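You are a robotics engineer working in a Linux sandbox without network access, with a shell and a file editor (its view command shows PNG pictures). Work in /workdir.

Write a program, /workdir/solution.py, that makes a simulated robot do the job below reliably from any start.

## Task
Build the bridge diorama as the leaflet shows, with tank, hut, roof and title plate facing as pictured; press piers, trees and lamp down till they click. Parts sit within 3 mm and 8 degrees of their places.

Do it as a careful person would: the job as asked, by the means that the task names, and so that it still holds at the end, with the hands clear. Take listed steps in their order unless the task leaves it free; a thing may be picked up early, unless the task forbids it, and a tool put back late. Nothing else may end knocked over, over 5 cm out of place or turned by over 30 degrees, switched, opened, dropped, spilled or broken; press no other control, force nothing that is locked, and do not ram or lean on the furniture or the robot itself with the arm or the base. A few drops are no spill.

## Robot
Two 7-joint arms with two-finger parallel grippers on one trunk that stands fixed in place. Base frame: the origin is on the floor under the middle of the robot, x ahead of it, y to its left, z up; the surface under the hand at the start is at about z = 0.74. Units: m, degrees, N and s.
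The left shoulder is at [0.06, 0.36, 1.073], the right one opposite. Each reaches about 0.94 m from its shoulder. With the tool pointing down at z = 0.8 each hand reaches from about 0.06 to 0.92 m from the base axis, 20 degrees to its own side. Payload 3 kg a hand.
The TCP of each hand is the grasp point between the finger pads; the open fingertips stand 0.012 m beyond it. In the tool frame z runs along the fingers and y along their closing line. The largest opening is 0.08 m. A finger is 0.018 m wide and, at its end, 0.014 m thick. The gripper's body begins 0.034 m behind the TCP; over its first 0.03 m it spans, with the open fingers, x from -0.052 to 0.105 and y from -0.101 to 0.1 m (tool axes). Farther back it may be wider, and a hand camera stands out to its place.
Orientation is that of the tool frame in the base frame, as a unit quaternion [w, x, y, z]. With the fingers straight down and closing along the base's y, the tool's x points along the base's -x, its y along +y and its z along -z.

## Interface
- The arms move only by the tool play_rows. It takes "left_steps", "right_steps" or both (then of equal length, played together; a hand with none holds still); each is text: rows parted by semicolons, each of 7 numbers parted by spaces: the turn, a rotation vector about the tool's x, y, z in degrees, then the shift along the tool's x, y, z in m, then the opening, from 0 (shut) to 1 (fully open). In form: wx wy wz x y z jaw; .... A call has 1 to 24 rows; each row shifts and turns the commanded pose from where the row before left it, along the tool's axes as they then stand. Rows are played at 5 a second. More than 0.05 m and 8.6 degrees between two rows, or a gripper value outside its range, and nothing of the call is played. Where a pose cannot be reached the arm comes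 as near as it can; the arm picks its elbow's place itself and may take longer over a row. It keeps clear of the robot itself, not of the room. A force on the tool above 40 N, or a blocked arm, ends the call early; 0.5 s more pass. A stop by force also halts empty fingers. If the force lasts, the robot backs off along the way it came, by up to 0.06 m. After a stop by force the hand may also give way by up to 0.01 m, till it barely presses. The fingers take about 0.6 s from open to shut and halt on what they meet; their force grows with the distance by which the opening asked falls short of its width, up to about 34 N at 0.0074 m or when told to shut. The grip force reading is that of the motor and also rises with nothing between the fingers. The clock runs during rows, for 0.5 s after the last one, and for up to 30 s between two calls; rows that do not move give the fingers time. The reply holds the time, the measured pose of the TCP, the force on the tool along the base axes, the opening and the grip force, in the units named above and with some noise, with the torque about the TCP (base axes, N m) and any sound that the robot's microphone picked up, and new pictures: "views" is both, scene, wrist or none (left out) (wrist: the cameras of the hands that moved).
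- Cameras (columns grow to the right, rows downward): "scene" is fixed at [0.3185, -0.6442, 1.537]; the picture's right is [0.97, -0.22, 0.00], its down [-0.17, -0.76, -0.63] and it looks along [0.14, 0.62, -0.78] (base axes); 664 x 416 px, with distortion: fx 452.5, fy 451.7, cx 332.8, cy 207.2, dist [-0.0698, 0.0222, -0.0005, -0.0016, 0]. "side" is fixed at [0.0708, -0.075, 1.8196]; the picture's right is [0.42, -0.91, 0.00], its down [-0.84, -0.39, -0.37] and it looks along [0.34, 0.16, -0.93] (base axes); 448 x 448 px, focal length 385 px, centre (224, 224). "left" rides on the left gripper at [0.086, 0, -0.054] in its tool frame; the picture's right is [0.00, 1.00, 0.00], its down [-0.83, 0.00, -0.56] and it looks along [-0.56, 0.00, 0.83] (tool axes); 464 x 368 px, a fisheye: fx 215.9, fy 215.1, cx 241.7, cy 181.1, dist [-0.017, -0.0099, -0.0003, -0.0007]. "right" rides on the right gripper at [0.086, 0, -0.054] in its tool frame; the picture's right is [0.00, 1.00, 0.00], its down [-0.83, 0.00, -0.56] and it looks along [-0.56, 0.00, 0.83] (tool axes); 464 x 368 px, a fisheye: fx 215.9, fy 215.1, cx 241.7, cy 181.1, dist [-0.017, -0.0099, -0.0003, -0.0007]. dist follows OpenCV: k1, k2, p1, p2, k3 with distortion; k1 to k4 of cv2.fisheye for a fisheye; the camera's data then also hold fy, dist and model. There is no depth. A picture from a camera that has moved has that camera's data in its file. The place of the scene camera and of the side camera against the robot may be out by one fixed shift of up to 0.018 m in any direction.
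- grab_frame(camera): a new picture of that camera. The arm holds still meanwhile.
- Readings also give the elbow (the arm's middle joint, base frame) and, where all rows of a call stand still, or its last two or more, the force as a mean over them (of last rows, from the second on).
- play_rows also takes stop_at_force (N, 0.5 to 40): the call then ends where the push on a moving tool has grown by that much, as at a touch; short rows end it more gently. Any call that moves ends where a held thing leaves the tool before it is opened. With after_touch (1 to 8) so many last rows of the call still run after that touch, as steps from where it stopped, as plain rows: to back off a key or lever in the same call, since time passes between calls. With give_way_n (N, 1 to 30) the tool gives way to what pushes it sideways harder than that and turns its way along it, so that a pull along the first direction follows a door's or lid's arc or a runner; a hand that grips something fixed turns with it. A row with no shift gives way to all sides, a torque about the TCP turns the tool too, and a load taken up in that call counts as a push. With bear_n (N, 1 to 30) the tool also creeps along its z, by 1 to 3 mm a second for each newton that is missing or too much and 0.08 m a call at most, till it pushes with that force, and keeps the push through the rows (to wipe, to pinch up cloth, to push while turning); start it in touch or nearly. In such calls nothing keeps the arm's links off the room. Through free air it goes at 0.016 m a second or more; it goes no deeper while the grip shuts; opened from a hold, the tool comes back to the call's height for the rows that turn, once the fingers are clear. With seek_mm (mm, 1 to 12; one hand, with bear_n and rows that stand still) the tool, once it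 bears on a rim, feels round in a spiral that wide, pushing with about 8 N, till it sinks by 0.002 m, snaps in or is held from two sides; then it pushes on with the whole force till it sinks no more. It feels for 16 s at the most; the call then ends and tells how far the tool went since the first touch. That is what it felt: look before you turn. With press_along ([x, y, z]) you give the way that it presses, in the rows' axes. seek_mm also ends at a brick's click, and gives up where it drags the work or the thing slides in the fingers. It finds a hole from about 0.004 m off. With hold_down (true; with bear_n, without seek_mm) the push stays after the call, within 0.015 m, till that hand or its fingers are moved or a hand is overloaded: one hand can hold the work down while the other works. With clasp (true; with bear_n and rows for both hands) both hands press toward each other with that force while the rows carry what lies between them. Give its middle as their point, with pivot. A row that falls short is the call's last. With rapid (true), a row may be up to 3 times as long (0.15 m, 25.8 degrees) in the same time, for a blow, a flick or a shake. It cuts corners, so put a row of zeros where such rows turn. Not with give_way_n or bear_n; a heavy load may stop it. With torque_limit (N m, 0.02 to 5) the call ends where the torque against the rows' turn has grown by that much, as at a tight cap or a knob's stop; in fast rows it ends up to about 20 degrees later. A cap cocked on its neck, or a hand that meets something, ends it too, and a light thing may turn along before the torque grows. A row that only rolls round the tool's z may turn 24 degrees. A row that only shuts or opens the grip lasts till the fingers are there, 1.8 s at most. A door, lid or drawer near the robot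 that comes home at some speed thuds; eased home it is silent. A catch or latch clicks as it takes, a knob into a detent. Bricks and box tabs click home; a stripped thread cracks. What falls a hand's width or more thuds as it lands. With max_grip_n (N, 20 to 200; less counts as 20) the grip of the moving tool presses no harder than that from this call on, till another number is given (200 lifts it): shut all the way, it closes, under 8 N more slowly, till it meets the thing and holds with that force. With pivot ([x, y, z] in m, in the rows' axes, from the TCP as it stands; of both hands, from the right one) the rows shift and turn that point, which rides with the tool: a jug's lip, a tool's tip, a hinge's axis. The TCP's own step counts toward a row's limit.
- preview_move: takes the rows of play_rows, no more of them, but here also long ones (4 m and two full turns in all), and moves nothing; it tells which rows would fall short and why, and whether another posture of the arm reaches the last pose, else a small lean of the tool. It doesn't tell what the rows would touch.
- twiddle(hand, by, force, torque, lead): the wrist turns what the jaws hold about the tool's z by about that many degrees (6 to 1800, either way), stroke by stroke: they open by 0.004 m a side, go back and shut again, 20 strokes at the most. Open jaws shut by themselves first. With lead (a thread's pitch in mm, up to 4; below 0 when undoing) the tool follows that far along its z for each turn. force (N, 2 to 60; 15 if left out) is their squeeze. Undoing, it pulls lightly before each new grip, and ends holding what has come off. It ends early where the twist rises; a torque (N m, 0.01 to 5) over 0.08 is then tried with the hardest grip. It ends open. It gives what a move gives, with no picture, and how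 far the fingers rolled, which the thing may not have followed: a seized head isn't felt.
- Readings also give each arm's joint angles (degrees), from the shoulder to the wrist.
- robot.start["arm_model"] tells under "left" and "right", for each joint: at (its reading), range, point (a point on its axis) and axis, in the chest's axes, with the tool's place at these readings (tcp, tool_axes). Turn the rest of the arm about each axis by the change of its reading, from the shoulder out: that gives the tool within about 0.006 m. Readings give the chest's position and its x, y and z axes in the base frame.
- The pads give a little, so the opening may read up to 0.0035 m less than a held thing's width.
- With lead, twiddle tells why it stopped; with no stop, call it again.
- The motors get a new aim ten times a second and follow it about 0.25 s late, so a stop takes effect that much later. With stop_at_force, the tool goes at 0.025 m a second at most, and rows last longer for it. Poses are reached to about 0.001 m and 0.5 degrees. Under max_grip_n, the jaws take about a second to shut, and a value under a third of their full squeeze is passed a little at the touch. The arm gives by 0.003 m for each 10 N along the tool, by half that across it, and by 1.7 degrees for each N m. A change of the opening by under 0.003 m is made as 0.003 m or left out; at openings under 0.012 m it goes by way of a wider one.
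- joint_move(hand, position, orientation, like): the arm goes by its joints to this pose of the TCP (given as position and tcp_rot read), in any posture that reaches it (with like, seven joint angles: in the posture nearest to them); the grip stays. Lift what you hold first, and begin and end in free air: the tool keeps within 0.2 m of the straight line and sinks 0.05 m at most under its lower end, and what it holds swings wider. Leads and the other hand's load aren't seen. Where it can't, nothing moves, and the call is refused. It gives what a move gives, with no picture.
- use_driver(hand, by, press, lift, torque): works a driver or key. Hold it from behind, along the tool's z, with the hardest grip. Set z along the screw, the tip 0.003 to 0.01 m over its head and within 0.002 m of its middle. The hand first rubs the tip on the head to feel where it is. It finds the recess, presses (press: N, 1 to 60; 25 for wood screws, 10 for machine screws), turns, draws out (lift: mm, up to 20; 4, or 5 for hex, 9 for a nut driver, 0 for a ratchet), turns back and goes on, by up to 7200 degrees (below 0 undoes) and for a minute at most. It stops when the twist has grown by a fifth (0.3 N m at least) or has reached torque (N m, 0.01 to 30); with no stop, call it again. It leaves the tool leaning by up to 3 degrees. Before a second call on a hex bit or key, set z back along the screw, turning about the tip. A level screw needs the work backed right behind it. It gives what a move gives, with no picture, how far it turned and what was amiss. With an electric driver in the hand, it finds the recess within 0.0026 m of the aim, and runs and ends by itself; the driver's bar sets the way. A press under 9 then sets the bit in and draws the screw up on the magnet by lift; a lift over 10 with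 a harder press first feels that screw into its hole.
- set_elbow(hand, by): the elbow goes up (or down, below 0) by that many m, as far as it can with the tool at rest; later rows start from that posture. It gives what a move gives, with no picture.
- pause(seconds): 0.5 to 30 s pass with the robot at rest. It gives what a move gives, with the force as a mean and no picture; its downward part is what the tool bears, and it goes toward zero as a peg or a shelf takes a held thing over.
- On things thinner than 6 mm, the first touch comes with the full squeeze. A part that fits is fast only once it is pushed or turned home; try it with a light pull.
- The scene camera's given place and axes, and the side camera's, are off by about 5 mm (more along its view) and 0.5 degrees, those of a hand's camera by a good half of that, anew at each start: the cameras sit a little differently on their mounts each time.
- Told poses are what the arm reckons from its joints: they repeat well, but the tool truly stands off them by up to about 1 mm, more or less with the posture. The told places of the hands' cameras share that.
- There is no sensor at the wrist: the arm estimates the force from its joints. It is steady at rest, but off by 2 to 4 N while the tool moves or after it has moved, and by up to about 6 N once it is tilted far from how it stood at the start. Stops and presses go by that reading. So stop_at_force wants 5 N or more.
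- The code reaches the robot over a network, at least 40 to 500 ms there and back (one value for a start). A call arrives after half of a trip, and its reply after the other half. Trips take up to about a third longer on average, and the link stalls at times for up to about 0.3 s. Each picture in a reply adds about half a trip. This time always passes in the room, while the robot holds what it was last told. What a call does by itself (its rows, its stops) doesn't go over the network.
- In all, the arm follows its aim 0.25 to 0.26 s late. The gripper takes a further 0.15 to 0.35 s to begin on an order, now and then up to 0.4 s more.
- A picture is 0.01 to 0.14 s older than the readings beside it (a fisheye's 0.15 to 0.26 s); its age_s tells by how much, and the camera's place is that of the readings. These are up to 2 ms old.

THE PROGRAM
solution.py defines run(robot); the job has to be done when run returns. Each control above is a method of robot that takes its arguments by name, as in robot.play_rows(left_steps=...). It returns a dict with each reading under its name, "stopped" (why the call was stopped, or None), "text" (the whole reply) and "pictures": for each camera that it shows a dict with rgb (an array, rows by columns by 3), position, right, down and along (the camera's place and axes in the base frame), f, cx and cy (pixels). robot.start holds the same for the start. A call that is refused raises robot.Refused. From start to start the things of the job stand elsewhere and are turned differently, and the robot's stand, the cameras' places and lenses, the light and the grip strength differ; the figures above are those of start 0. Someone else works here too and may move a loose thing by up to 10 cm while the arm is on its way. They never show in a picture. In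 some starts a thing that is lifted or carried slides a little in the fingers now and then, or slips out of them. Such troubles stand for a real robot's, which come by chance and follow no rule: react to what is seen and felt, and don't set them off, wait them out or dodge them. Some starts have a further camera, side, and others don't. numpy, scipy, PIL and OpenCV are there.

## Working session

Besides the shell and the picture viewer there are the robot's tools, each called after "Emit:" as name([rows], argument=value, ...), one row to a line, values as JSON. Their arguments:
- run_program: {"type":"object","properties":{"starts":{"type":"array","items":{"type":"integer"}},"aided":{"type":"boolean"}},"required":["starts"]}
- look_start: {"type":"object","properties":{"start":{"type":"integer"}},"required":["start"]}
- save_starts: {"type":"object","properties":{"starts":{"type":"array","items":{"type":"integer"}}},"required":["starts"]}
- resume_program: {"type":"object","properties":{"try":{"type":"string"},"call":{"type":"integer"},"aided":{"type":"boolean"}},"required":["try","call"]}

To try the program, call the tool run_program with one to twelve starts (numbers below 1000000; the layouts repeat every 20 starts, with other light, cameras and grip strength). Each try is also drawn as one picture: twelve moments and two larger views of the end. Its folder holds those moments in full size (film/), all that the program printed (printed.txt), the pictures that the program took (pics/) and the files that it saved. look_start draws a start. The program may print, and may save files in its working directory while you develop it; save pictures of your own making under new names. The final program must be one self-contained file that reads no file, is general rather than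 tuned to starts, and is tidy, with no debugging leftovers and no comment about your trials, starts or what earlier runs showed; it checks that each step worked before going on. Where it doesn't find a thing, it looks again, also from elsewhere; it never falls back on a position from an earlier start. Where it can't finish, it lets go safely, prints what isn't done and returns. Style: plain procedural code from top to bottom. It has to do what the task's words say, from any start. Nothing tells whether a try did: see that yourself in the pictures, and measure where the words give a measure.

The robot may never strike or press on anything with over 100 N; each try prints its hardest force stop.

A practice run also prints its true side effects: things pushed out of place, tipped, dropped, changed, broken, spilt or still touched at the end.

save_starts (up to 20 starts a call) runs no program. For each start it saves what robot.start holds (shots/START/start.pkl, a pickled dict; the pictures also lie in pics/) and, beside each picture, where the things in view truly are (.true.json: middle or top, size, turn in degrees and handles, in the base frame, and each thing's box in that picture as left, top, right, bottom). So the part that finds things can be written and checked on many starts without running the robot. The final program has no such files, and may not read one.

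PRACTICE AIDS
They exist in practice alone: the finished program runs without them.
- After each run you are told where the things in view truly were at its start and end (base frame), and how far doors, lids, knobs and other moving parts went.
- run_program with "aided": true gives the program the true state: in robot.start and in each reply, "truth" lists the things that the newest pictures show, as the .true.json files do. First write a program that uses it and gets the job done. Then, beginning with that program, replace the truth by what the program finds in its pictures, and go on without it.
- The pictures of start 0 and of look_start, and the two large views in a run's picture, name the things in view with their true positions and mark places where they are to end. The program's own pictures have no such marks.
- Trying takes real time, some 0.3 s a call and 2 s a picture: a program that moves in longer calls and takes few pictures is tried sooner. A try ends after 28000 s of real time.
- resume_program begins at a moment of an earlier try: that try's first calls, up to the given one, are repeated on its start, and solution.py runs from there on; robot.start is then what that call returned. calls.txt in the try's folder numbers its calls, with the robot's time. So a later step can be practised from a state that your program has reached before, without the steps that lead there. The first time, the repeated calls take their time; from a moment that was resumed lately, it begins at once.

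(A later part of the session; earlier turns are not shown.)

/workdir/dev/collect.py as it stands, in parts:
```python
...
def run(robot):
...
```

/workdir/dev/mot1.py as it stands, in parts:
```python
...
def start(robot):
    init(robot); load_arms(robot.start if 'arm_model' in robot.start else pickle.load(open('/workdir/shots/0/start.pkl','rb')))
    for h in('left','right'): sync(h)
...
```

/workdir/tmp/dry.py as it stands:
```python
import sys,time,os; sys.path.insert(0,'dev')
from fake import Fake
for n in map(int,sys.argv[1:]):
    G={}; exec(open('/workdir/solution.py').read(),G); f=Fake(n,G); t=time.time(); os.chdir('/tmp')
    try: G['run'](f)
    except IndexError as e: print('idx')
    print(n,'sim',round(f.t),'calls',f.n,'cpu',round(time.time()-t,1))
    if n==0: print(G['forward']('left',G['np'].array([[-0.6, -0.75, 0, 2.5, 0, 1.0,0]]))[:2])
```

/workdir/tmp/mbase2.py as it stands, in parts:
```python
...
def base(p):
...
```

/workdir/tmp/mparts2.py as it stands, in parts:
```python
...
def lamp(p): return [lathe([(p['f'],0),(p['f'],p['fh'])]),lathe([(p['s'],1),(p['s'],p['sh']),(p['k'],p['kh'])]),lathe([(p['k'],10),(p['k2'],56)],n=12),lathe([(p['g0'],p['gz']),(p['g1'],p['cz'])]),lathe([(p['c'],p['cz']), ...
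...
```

Emit:
run_program(starts=[0,1,2,3,4,5,6,7,8,9], aided=true)

```text
start 0: the program ran to its end; ended at 126 s after 107 calls; force stops 0; side effects: none; picture: runs/012_start0/film.png
truly, at the start (base frame, m): diorama base middle [0.466, 0.149, 0.765], turned -93.0 degrees; bridge truss middle [0.638, 0.405, 0.757], turned -76.0 degrees; bridge truss middle [0.524, 0.446, 0.757], turned -92.0 degrees; bridge deck middle [0.441, 0.447, 0.745], turned -94.0 degrees; guard hut middle [0.282, 0.052, 0.757], turned -152.0 degrees; hut roof middle [0.645, -0.266, 0.751], turned -112.0 degrees; title plate middle [0.355, -0.346, 0.749], turned -151.0 degrees; forest green model middle [0.354, -0.264, 0.757], turned 169.0 degrees; bridge pier middle [0.346, 0.399, 0.75], turned -168.0 degrees; model tree middle [0.596, -0.17, 0.753], turned 140.0 degrees; bridge pier middle [0.31, 0.524, 0.75], turned 150.0 degrees; model tree middle [0.406, -0.165, 0.753], turned -90.0 degrees; model street lamp middle [0.342, -0.098, 0.748], turned 74.0 degrees; diorama leaflet middle [0.762, 0.089, 0.873], turned -90.0 degrees; blue retail carton middle [0.856, -0.253, 0.815], turned -92.0 degrees; yellow flock jar middle [0.836, 0.47, 0.776], turned -74.0 degrees
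truly, at the end (base frame, m): diorama base middle [0.466, 0.149, 0.765], turned -93.0 degrees; bridge truss middle [0.638, 0.405, 0.757], turned -76.0 degrees; bridge truss middle [0.524, 0.446, 0.757], turned -92.0 degrees; bridge deck middle [0.441, 0.447, 0.745], turned -94.0 degrees; guard hut middle [0.282, 0.052, 0.757], turned -152.0 degrees; hut roof middle [0.645, -0.266, 0.751], turned -112.0 degrees; title plate middle [0.355, -0.346, 0.749], turned -151.0 degrees; forest green model middle [0.354, -0.264, 0.757], turned 169.0 degrees; bridge pier middle [0.346, 0.399, 0.75], turned -168.0 degrees; model tree middle [0.596, -0.17, 0.753], turned 140.0 degrees; bridge pier middle [0.31, 0.524, 0.75], turned 150.0 degrees; model tree middle [0.406, -0.165, 0.753], turned -90.0 degrees; model street lamp middle [0.342, -0.098, 0.748], turned 74.0 degrees; diorama leaflet middle [0.762, 0.089, 0.873], turned -90.0 degrees
truly, parts that move: green gift box lid flap turns from 90 (shut) to 0 (open) degrees: 0 at the start, 0 to 0 on the way, 0 at the end; green gift box lid turns from 90 (shut) to 0 (open) degrees: 0 at the start, 0 to 0 on the way, 0 at the end; green gift box left lid wing turns from 90 (shut) to 0 (open) degrees: 0 at the start, 0 to 0 on the way, 0 at the end

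start 1: the program ran to its end; ended at 141 s after 106 calls; force stops 0; side effects: none; picture: runs/012_start1/film.png
truly, at the start (base frame, m): diorama base middle [0.578, 0.083, 0.765], turned 8.0 degrees; bridge truss middle [0.672, 0.353, 0.757], turned -71.0 degrees; bridge truss middle [0.793, 0.326, 0.757], turned -76.0 degrees; bridge deck middle [0.596, 0.31, 0.745], turned -93.0 degrees; guard hut middle [0.535, -0.438, 0.757], turned 139.0 degrees; hut roof middle [0.488, -0.189, 0.751], turned -168.0 degrees; title plate middle [0.518, -0.354, 0.749], turned 80.0 degrees; forest green model middle [0.856, -0.367, 0.757], turned -130.0 degrees; bridge pier middle [0.49, 0.4, 0.75], turned 165.0 degrees; model tree middle [0.571, -0.106, 0.753], turned -166.0 degrees; bridge pier middle [0.503, 0.253, 0.75], turned -84.0 degrees; model tree middle [0.738, -0.247, 0.753], turned 111.0 degrees; model street lamp middle [0.442, -0.362, 0.748], turned 139.0 degrees; diorama leaflet middle [0.918, -0.014, 0.873], turned -88.0 degrees
truly, at the end (base frame, m): diorama base middle [0.578, 0.083, 0.765], turned 8.0 degrees; bridge truss middle [0.672, 0.353, 0.757], turned -71.0 degrees; bridge truss middle [0.793, 0.326, 0.757], turned -76.0 degrees; bridge deck middle [0.596, 0.31, 0.745], turned -93.0 degrees; guard hut middle [0.535, -0.438, 0.757], turned 139.0 degrees; hut roof middle [0.488, -0.189, 0.751], turned -168.0 degrees; title plate middle [0.518, -0.354, 0.749], turned 80.0 degrees; forest green model middle [0.856, -0.367, 0.757], turned -130.0 degrees; bridge pier middle [0.49, 0.4, 0.75], turned 165.0 degrees; model tree middle [0.571, -0.106, 0.753], turned -166.0 degrees; bridge pier middle [0.503, 0.253, 0.75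], turned -84.0 degrees; model tree middle [0.738, -0.247, 0.753], turned 111.0 degrees; model street lamp middle [0.442, -0.362, 0.748], turned 139.0 degrees; yellow flock jar middle [0.986, 0.32, 0.776], turned -74.0 degrees; brown flock jar middle [0.998, 0.395, 0.776], turned -88.0 degrees; green flock jar middle [0.986, 0.47, 0.776], turned -102.0 degrees
truly, parts that move: green gift box lid flap turns from 90 (shut) to 0 (open) degrees: 0 at the start, 0 to 0 on the way, 0 at the end; green gift box left lid wing turns from 90 (shut) to 0 (open) degrees: 0 at the start, 0 to 0 on the way, 0 at the end; green gift box lid turns from 90 (shut) to 0 (open) degrees: 0 at the start, 0 to 0 on the way, 0 at the end

start 2: the program ran to its end; ended at 136 s after 102 calls; force stops 0; side effects: none; picture: runs/012_start2/film.png
truly, at the start (base frame, m): diorama base middle [0.561, 0.15, 0.765], turned -90.0 degrees; bridge truss middle [0.648, 0.454, 0.757], turned -90.0 degrees; bridge truss middle [0.736, 0.439, 0.757], turned -96.0 degrees; bridge deck middle [0.525, 0.412, 0.745], turned 172.0 degrees; guard hut middle [0.715, -0.164, 0.757], turned 81.0 degrees; hut roof middle [0.73, -0.088, 0.751], turned -73.0 degrees; title plate middle [0.545, -0.186, 0.749], turned 106.0 degrees; forest green model middle [0.427, -0.341, 0.757], turned -67.0 degrees; bridge pier middle [0.705, 0.204, 0.75], turned -29.0 degrees; model tree middle [0.5, -0.076, 0.753], turned 71.0 degrees; bridge pier middle [0.414, 0.277, 0.75], turned 123.0 degrees; model tree middle [0.41, -0.092, 0.753], turned -14.0 degrees; model street lamp middle [0.763, -0.331, 0.748], turned -55.0 degrees; diorama leaflet middle [0.885, 0.193, 0.873], turned -83.0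 degrees
truly, at the end (base frame, m): diorama base middle [0.561, 0.15, 0.765], turned -90.0 degrees; bridge truss middle [0.648, 0.454, 0.757], turned -90.0 degrees; bridge truss middle [0.736, 0.439, 0.757], turned -96.0 degrees; bridge deck middle [0.525, 0.412, 0.745], turned 172.0 degrees; guard hut middle [0.715, -0.164, 0.757], turned 81.0 degrees; hut roof middle [0.73, -0.088, 0.751], turned -73.0 degrees; title plate middle [0.545, -0.186, 0.749], turned 106.0 degrees; forest green model middle [0.427, -0.341, 0.757], turned -67.0 degrees; bridge pier middle [0.705, 0.204, 0.75], turned -29.0 degrees; model tree middle [0.5, -0.076, 0.753], turned 71.0 degrees; bridge pier middle [0.414, 0.277, 0.75], turned 123.0 degrees; model tree middle [0.41, -0.092, 0.753], turned -14.0 degrees; model street lamp middle [0.763, -0.331, 0.748], turned -55.0 degrees; yellow flock jar middle [0.936, 0.47, 0.776], turned -74.0 degrees; brown flock jar middle [0.948, 0.545, 0.776], turned -88.0 degrees; green flock jar middle [0.936, 0.62, 0.776], turned -102.0 degrees
truly, parts that move: green gift box lid flap turns from 90 (shut) to 0 (open) degrees: 0 at the start, 0 to 0 on the way, 0 at the end; green gift box left lid wing turns from 90 (shut) to 0 (open) degrees: 0 at the start, 0 to 0 on the way, 0 at the end; green gift box lid turns from 90 (shut) to 0 (open) degrees: 0 at the start, 0 to 0 on the way, 0 at the end
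no look leaflet

start 3: the program ran to its end; ended at 153 s after 105 calls; force stops 0; side effects: none; picture: runs/012_start3/film.png
truly, at the start (base frame, m): diorama base middle [0.388, 0.058, 0.765], turned -87.0 degrees; bridge truss middle [0.487, 0.381, 0.757], turned -79.0 degrees; bridge truss middle [0.639, 0.276, 0.757], turned -52.0 degrees; bridge deck middle [0.404, 0.338, 0.745], turned 91.0 degrees; guard hut middle [0.321, -0.178, 0.757], turned 87.0 degrees; hut roof middle [0.613, -0.327, 0.751], turned 159.0 degrees; title plate middle [0.241, -0.034, 0.749], turned 64.0 degrees; forest green model middle [0.455, -0.502, 0.757], turned -142.0 degrees; bridge pier middle [0.298, 0.498, 0.75], turned 26.0 degrees; model tree middle [0.372, -0.249, 0.753], turned 9.0 degrees; bridge pier middle [0.276, 0.349, 0.75], turned -128.0 degrees; model tree middle [0.347, -0.378, 0.753], turned 38.0 degrees; model street lamp middle [0.241, -0.143, 0.748], turned 119.0 degrees; blue retail carton middle [0.806, -0.353, 0.815], turned -92.0 degrees; blue retail carton middle [0.806, -0.35, 0.765], turned -88.0 degrees; diorama leaflet middle [0.673, -0.04, 0.873], turned -92.0 degrees
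truly, at the end (base frame, m): diorama base middle [0.388, 0.058, 0.765], turned -87.0 degrees; bridge truss middle [0.487, 0.381, 0.757], turned -79.0 degrees; bridge truss middle [0.639, 0.276, 0.757], turned -52.0 degrees; bridge deck middle [0.404, 0.338, 0.745], turned 91.0 degrees; guard hut middle [0.321, -0.178, 0.757], turned 87.0 degrees; hut roof middle [0.613, -0.327, 0.751], turned 159.0 degrees; title plate middle [0.241, -0.034, 0.749], turned 64.0 degrees; forest green model middle [0.455, -0.502, 0.757], turned -142.0 degrees; bridge pier middle [0.298, 0.498, 0.75], turned 26.0 degrees; model tree middle [0.372, -0.249, 0.753], turned 9.0 degrees; bridge pier middle [0.276, 0.349, 0.75], turned -128.0 degrees; model tree middle [0.347, -0.378, 0.753], turned 38.0 degrees; model street lamp middle [0.241, -0.143, 0.748], turned 119.0 degrees; yellow flock jar middle [0.786, 0.37, 0.776], turned -74.0 degrees; brown flock jar middle [0.798, 0.445, 0.776], turned -88.0 degrees; green flock jar middle [0.786, 0.52, 0.776], turned -102.0 degrees
truly, parts that move: green gift box lid flap turns from 90 (shut) to 0 (open) degrees: 0 at the start, 0 to 0 on the way, 0 at the end; green gift box right lid wing turns from 90 (shut) to 0 (open) degrees: 0 at the start, 0 to 0 on the way, 0 at the end; green gift box lid turns from 90 (shut) to 0 (open) degrees: 0 at the start, 0 to 0 on the way, 0 at the end
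no look tree
no look lamp

start 4: the program ran to its end; ended at 146 s after 107 calls; force stops 0; side effects: none; picture: runs/012_start4/film.png
truly, at the start (base frame, m): diorama base middle [0.575, 0.097, 0.765], turned 91.0 degrees; bridge truss middle [0.572, 0.384, 0.757], turned -89.0 degrees; bridge truss middle [0.795, 0.322, 0.757], turned -93.0 degrees; bridge deck middle [0.475, 0.48, 0.745], turned 47.0 degrees; guard hut middle [0.794, -0.274, 0.757], turned -56.0 degrees; hut roof middle [0.72, -0.297, 0.751], turned 0.0 degrees; title plate middle [0.454, -0.118, 0.749], turned -41.0 degrees; forest green model middle [0.638, -0.316, 0.757], turned 71.0 degrees; bridge pier middle [0.401, 0.258, 0.75], turned -3.0 degrees; model tree middle [0.475, -0.458, 0.753], turned 131.0 degrees; bridge pier middle [0.427, 0.084, 0.75], turned 169.0 degrees; model tree middle [0.593, -0.135, 0.753], turned 40.0 degrees; model street lamp middle [0.499, -0.225, 0.748], turned 145.0 degrees; diorama leaflet middle [0.803, 0.018, 0.873], turned -88.0 degrees; yellow flock jar middle [0.936, 0.37, 0.776], turned -74.0 degrees; brown flock jar middle [0.948, 0.445, 0.776], turned -88.0 degrees
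truly, at the end (base frame, m): diorama base middle [0.575, 0.097, 0.765], turned 91.0 degrees; bridge truss middle [0.572, 0.384, 0.757], turned -89.0 degrees; bridge truss middle [0.795, 0.322, 0.757], turned -93.0 degrees; bridge deck middle [0.475, 0.48, 0.745], turned 47.0 degrees; guard hut middle [0.794, -0.274, 0.757], turned -56.0 degrees; hut roof middle [0.72, -0.297, 0.751], turned 0.0 degrees; title plate middle [0.454, -0.118, 0.749], turned -41.0 degrees; forest green model middle [0.638, -0.316, 0.757], turned 71.0 degrees; bridge pier middle [0.401, 0.258, 0.75], turned -3.0 degrees; model tree middle [0.475, -0.458, 0.753], turned 131.0 degrees; bridge pier middle [0.427, 0.084, 0.75], turned 169.0 degrees; model tree middle [0.593, -0.135, 0.753], turned 40.0 degrees; model street lamp middle [0.499, -0.225, 0.748], turned 145.0 degrees; yellow flock jar middle [0.936, 0.37, 0.776], turned -74.0 degrees; brown flock jar middle [0.948, 0.445, 0.776], turned -88.0 degrees; green flock jar middle [0.936, 0.52, 0.776], turned -102.0 degrees
truly, parts that move: green gift box lid flap turns from 90 (shut) to 0 (open) degrees: 0 at the start, 0 to 0 on the way, 0 at the end; green gift box left lid wing turns from 90 (shut) to 0 (open) degrees: 0 at the start, 0 to 0 on the way, 0 at the end; green gift box lid turns from 90 (shut) to 0 (open) degrees: 0 at the start, 0 to 0 on the way, 0 at the end

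start 5: the program ran to its end; ended at 136 s after 97 calls; force stops 0; side effects: none; picture: runs/012_start5/film.png
truly, at the start (base frame, m): diorama base middle [0.609, 0.101, 0.765], turned -90.0 degrees; bridge truss middle [0.68, 0.36, 0.757], turned -110.0 degrees; bridge truss middle [0.732, 0.421, 0.757], turned -89.0 degrees; bridge deck middle [0.551, 0.422, 0.745], turned -102.0 degrees; guard hut middle [0.914, -0.135, 0.757], turned 94.0 degrees; hut roof middle [0.664, -0.117, 0.751], turned 110.0 degrees; title plate middle [0.457, -0.072, 0.749], turned 120.0 degrees; forest green model middle [0.501, -0.226, 0.757], turned -167.0 degrees; bridge pier middle [0.541, 0.303, 0.75], turned -92.0 degrees; model tree middle [0.49, -0.362, 0.753], turned 48.0 degrees; bridge pier middle [0.447, 0.443, 0.75], turned 129.0 degrees; model tree middle [0.675, -0.208, 0.753], turned -31.0 degrees; model street lamp middle [0.789, -0.189, 0.748], turned 127.0 degrees
truly, at the end (base frame, m): diorama base middle [0.609, 0.101, 0.765], turned -90.0 degrees; bridge truss middle [0.68, 0.36, 0.757], turned -110.0 degrees; bridge truss middle [0.732, 0.421, 0.757], turned -89.0 degrees; bridge deck middle [0.551, 0.422, 0.745], turned -102.0 degrees; guard hut middle [0.914, -0.135, 0.757], turned 94.0 degrees; hut roof middle [0.664, -0.117, 0.751], turned 110.0 degrees; title plate middle [0.457, -0.072, 0.749], turned 120.0 degrees; forest green model middle [0.501, -0.226, 0.757], turned -167.0 degrees; bridge pier middle [0.541, 0.303, 0.75], turned -92.0 degrees; model tree middle [0.49, -0.362, 0.753], turned 48.0 degrees; bridge pier middle [0.447, 0.443, 0.75], turned 129.0 degrees; model tree middle [0.675, -0.208, 0.753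], turned -31.0 degrees; model street lamp middle [0.789, -0.189, 0.748], turned 127.0 degrees; yellow flock jar middle [0.986, 0.42, 0.776], turned -74.0 degrees; brown flock jar middle [0.998, 0.495, 0.776], turned -88.0 degrees; green flock jar middle [0.986, 0.57, 0.776], turned -102.0 degrees
truly, parts that move: green gift box lid flap turns from 90 (shut) to 0 (open) degrees: 0 at the start, 0 to 0 on the way, 0 at the end; green gift box left lid wing turns from 90 (shut) to 0 (open) degrees: 0 at the start, 0 to 0 on the way, 0 at the end; green gift box lid turns from 90 (shut) to 0 (open) degrees: 0 at the start, 0 to 0 on the way, 0 at the end
no look leaflet
no look hut

start 6: the program ran to its end; ended at 149 s after 109 calls; force stops 0; side effects: none; picture: runs/012_start6/film.png
truly, at the start (base frame, m): diorama base middle [0.377, 0.144, 0.765], turned 91.0 degrees; bridge truss middle [0.492, 0.504, 0.757], turned -80.0 degrees; bridge truss middle [0.541, 0.376, 0.757], turned -87.0 degrees; bridge deck middle [0.621, 0.478, 0.745], turned -92.0 degrees; guard hut middle [0.504, -0.321, 0.757], turned -13.0 degrees; hut roof middle [0.439, -0.125, 0.751], turned -80.0 degrees; title plate middle [0.374, -0.102, 0.749], turned -77.0 degrees; forest green model middle [0.578, -0.223, 0.757], turned -37.0 degrees; bridge pier middle [0.407, 0.402, 0.75], turned 5.0 degrees; model tree middle [0.573, -0.097, 0.753], turned -89.0 degrees; bridge pier middle [0.282, 0.52, 0.75], turned 128.0 degrees; model tree middle [0.349, -0.297, 0.753], turned 92.0 degrees; model street lamp middle [0.354, -0.195, 0.748], turned 156.0 degrees; diorama leaflet middle [0.724, 0.107, 0.873], turned -89.0 degrees; blue retail carton middle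 [0.806, -0.253, 0.815], turned -92.0 degrees; yellow flock jar middle [0.786, 0.47, 0.776], turned -74.0 degrees
truly, at the end (base frame, m): diorama base middle [0.377, 0.144, 0.765], turned 91.0 degrees; bridge truss middle [0.492, 0.504, 0.757], turned -80.0 degrees; bridge truss middle [0.541, 0.376, 0.757], turned -87.0 degrees; bridge deck middle [0.621, 0.478, 0.745], turned -92.0 degrees; guard hut middle [0.504, -0.321, 0.757], turned -13.0 degrees; hut roof middle [0.439, -0.125, 0.751], turned -80.0 degrees; title plate middle [0.374, -0.102, 0.749], turned -77.0 degrees; forest green model middle [0.578, -0.223, 0.757], turned -37.0 degrees; bridge pier middle [0.407, 0.402, 0.75], turned 5.0 degrees; model tree middle [0.573, -0.097, 0.753], turned -89.0 degrees; bridge pier middle [0.282, 0.52, 0.75], turned 128.0 degrees; model tree middle [0.349, -0.297, 0.753], turned 92.0 degrees; model street lamp middle [0.354, -0.195, 0.748], turned 156.0 degrees; yellow flock jar middle [0.786, 0.47, 0.776], turned -74.0 degrees; brown flock jar middle [0.798, 0.545, 0.776], turned -88.0 degrees; diorama leaflet middle [0.724, 0.107, 0.873], turned -89.0 degrees
truly, parts that move: green gift box lid flap turns from 90 (shut) to 0 (open) degrees: 0 at the start, 0 to 0 on the way, 0 at the end; green gift box lid turns from 90 (shut) to 0 (open) degrees: 0 at the start, 0 to 0 on the way, 0 at the end; green gift box right lid wing turns from 90 (shut) to 0 (open) degrees: 0 at the start, 0 to 0 on the way, 0 at the end; green gift box left lid wing turns from 90 (shut) to 0 (open) degrees: 0 at the start, 0 to 0 on the way, 0 at the end

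start 7: the program ran to its end; ended at 113 s after 105 calls; force stops 0; side effects: none; picture: runs/012_start7/film.png
truly, at the start (base frame, m): diorama base middle [0.466, 0.115, 0.765], turned -90.0 degrees; bridge truss middle [0.487, 0.458, 0.757], turned -99.0 degrees; bridge truss middle [0.573, 0.393, 0.757], turned -82.0 degrees; bridge deck middle [0.347, 0.503, 0.745], turned -23.0 degrees; guard hut middle [0.365, -0.134, 0.757], turned 16.0 degrees; hut roof middle [0.379, -0.249, 0.751], turned 103.0 degrees; title plate middle [0.37, -0.19, 0.749], turned 5.0 degrees; forest green model middle [0.537, -0.359, 0.757], turned -148.0 degrees; bridge pier middle [0.373, 0.377, 0.75], turned 179.0 degrees; model tree middle [0.612, -0.064, 0.753], turned -73.0 degrees; bridge pier middle [0.309, 0.121, 0.75], turned 111.0 degrees; model tree middle [0.583, -0.222, 0.753], turned 68.0 degrees; model street lamp middle [0.365, -0.324, 0.748], turned -26.0 degrees; diorama leaflet middle [0.774, 0.068, 0.873], turned -91.0 degrees; yellow flock jar middle [0.836, 0.42, 0.776], turned -74.0 degrees; blue retail carton middle [0.856, -0.303, 0.815], turned -92.0 degrees
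truly, at the end (base frame, m): diorama base middle [0.466, 0.115, 0.765], turned -90.0 degrees; bridge truss middle [0.487, 0.458, 0.757], turned -99.0 degrees; bridge truss middle [0.573, 0.393, 0.757], turned -82.0 degrees; bridge deck middle [0.347, 0.503, 0.745], turned -23.0 degrees; guard hut middle [0.419, -0.129, 0.757], turned 15.0 degrees; hut roof middle [0.379, -0.249, 0.751], turned 103.0 degrees; title plate middle [0.37, -0.19, 0.749], turned 5.0 degrees; forest green model middle [0.537, -0.359, 0.757], turned -148.0 degrees; bridge pier middle [0.373, 0.377, 0.75], turned 179.0 degrees; model tree middle [0.612, -0.064, 0.753], turned -73.0 degrees; bridge pier middle [0.309, 0.121, 0.75], turned 111.0 degrees; model tree middle [0.583, -0.222, 0.753], turned 68.0 degrees; model street lamp middle [0.365, -0.324, 0.748], turned -26.0 degrees; yellow flock jar middle [0.836, 0.42, 0.776], turned -74.0 degrees; brown flock jar middle [0.848, 0.495, 0.776], turned -88.0 degrees; green flock jar middle [0.836, 0.57, 0.776], turned -102.0 degrees
truly, parts that move: green gift box lid flap turns from 90 (shut) to 0 (open) degrees: 0 at the start, 0 to 0 on the way, 0 at the end; green gift box left lid wing turns from 90 (shut) to 0 (open) degrees: 0 at the start, 0 to 0 on the way, 0 at the end; green gift box lid turns from 90 (shut) to 0 (open) degrees: 0 at the start, 0 to 0 on the way, 0 at the end

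start 8: the program ran to its end; ended at 144 s after 105 calls; force stops 0; side effects: none; picture: runs/012_start8/film.png
truly, at the start (base frame, m): diorama base middle [0.529, 0.013, 0.765], turned -107.0 degrees; bridge truss middle [0.6, 0.402, 0.757], turned -82.0 degrees; bridge truss middle [0.721, 0.369, 0.757], turned -62.0 degrees; bridge deck middle [0.491, 0.441, 0.745], turned 87.0 degrees; guard hut middle [0.358, -0.071, 0.757], turned 161.0 degrees; hut roof middle [0.373, -0.215, 0.751], turned 101.0 degrees; title plate middle [0.556, -0.279, 0.749], turned 120.0 degrees; forest green model middle [0.493, -0.461, 0.757], turned 127.0 degrees; bridge pier middle [0.361, 0.29, 0.75], turned -167.0 degrees; model tree middle [0.67, -0.383, 0.753], turned 67.0 degrees; bridge pier middle [0.379, 0.403, 0.75], turned -54.0 degrees; model tree middle [0.464, -0.287, 0.753], turned -121.0 degrees; model street lamp middle [0.636, -0.2, 0.748], turned -8.0 degrees; diorama leaflet middle [0.805, 0.037, 0.873], turned -85.0 degrees; yellow flock jar middle [0.886, 0.37, 0.776], turned -74.0 degrees; brown flock jar middle [0.898, 0.445, 0.776], turned -88.0 degrees
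truly, at the end (base frame, m): diorama base middle [0.529, 0.013, 0.765], turned -107.0 degrees; bridge truss middle [0.6, 0.402, 0.757], turned -82.0 degrees; bridge truss middle [0.721, 0.369, 0.757], turned -62.0 degrees; bridge deck middle [0.491, 0.441, 0.745], turned 87.0 degrees; guard hut middle [0.358, -0.071, 0.757], turned 161.0 degrees; hut roof middle [0.373, -0.215, 0.751], turned 101.0 degrees; title plate middle [0.556, -0.279, 0.749], turned 120.0 degrees; forest green model middle [0.493, -0.461, 0.757], turned 127.0 degrees; bridge pier middle [0.361, 0.29, 0.75], turned -167.0 degrees; model tree middle [0.67, -0.383, 0.753], turned 67.0 degrees; bridge pier middle [0.379, 0.403, 0.75], turned -54.0 degrees; model tree middle [0.464, -0.287, 0.753], turned -121.0 degrees; model street lamp middle [0.636, -0.2, 0.748], turned -8.0 degrees; yellow flock jar middle [0.886, 0.37, 0.776], turned -74.0 degrees; brown flock jar middle [0.898, 0.445, 0.776], turned -88.0 degrees; green flock jar middle [0.886, 0.52, 0.776], turned -102.0 degrees
truly, parts that move: green gift box lid flap turns from 90 (shut) to 0 (open) degrees: 0 at the start, 0 to 0 on the way, 0 at the end; green gift box lid turns from 90 (shut) to 0 (open) degrees: 0 at the start, 0 to 0 on the way, 0 at the end; green gift box right lid wing turns from 90 (shut) to 0 (open) degrees: 0 at the start, 0 to 0 on the way, 0 at the end

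start 9: the program ran to its end; ended at 130 s after 108 calls; force stops 0; side effects: none; picture: runs/012_start9/film.png
truly, at the start (base frame, m): diorama base middle [0.588, 0.044, 0.765], turned 89.0 degrees; bridge truss middle [0.558, 0.311, 0.757], turned -96.0 degrees; bridge truss middle [0.654, 0.414, 0.757], turned -120.0 degrees; bridge deck middle [0.451, 0.477, 0.745], turned -157.0 degrees; guard hut middle [0.618, -0.2, 0.757], turned 114.0 degrees; hut roof middle [0.417, 0.008, 0.751], turned -171.0 degrees; title plate middle [0.506, -0.216, 0.749], turned 176.0 degrees; forest green model middle [0.642, -0.35, 0.757], turned 170.0 degrees; bridge pier middle [0.443, 0.315, 0.75], turned 69.0 degrees; model tree middle [0.511, -0.432, 0.753], turned -130.0 degrees; bridge pier middle [0.408, 0.222, 0.75], turned 176.0 degrees; model tree middle [0.681, -0.275, 0.753], turned -15.0 degrees; model street lamp middle [0.678, -0.187, 0.748], turned 81.0 degrees; blue retail carton middle [0.956, -0.353, 0.815], turned -92.0 degrees; diorama leaflet middle [0.858, 0.017, 0.873], turned -96.0 degrees; blue retail carton middle [0.956, -0.35, 0.765], turned -88.0 degrees
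truly, at the end (base frame, m): diorama base middle [0.588, 0.044, 0.765], turned 89.0 degrees; bridge truss middle [0.558, 0.311, 0.757], turned -96.0 degrees; bridge truss middle [0.654, 0.414, 0.757], turned -120.0 degrees; bridge deck middle [0.451, 0.477, 0.745], turned -157.0 degrees; guard hut middle [0.618, -0.2, 0.757], turned 114.0 degrees; hut roof middle [0.417, 0.008, 0.751], turned -171.0 degrees; title plate middle [0.506, -0.216, 0.749], turned 176.0 degrees; forest green model middle [0.642, -0.35, 0.757], turned 170.0 degrees; bridge pier middle [0.443, 0.315, 0.75], turned 69.0 degrees; model tree middle [0.511, -0.432, 0.753], turned -130.0 degrees; bridge pier middle [0.408, 0.222, 0.75], turned 176.0 degrees; model tree middle [0.681, -0.275, 0.753], turned -15.0 degrees; model street lamp middle [0.678, -0.187, 0.748], turned 81.0 degrees; yellow flock jar middle [0.936, 0.37, 0.776], turned -74.0 degrees; brown flock jar middle [0.948, 0.445, 0.776], turned -88.0 degrees; green flock jar middle [0.936, 0.52, 0.776], turned -102.0 degrees
truly, parts that move: green gift box lid flap turns from 90 (shut) to 0 (open) degrees: 0 at the start, 0 to 0 on the way, 0 at the end; green gift box lid turns from 90 (shut) to 0 (open) degrees: 0 at the start, 0 to 0 on the way, 0 at the end; green gift box left lid wing turns from 90 (shut) to 0 (open) degrees: 0 at the start, 0 to 0 on the way, 0 at the end
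```

```bash
cd /workdir; ls runs
```

```text
002_start1
003_start0
004_start0
005_start0
006_start0
007_start0
008_start0
009_start0
010_start0
012_start0
012_start1
012_start2
012_start3
012_start4
012_start5
012_start6
012_start7
012_start8
012_start9
```

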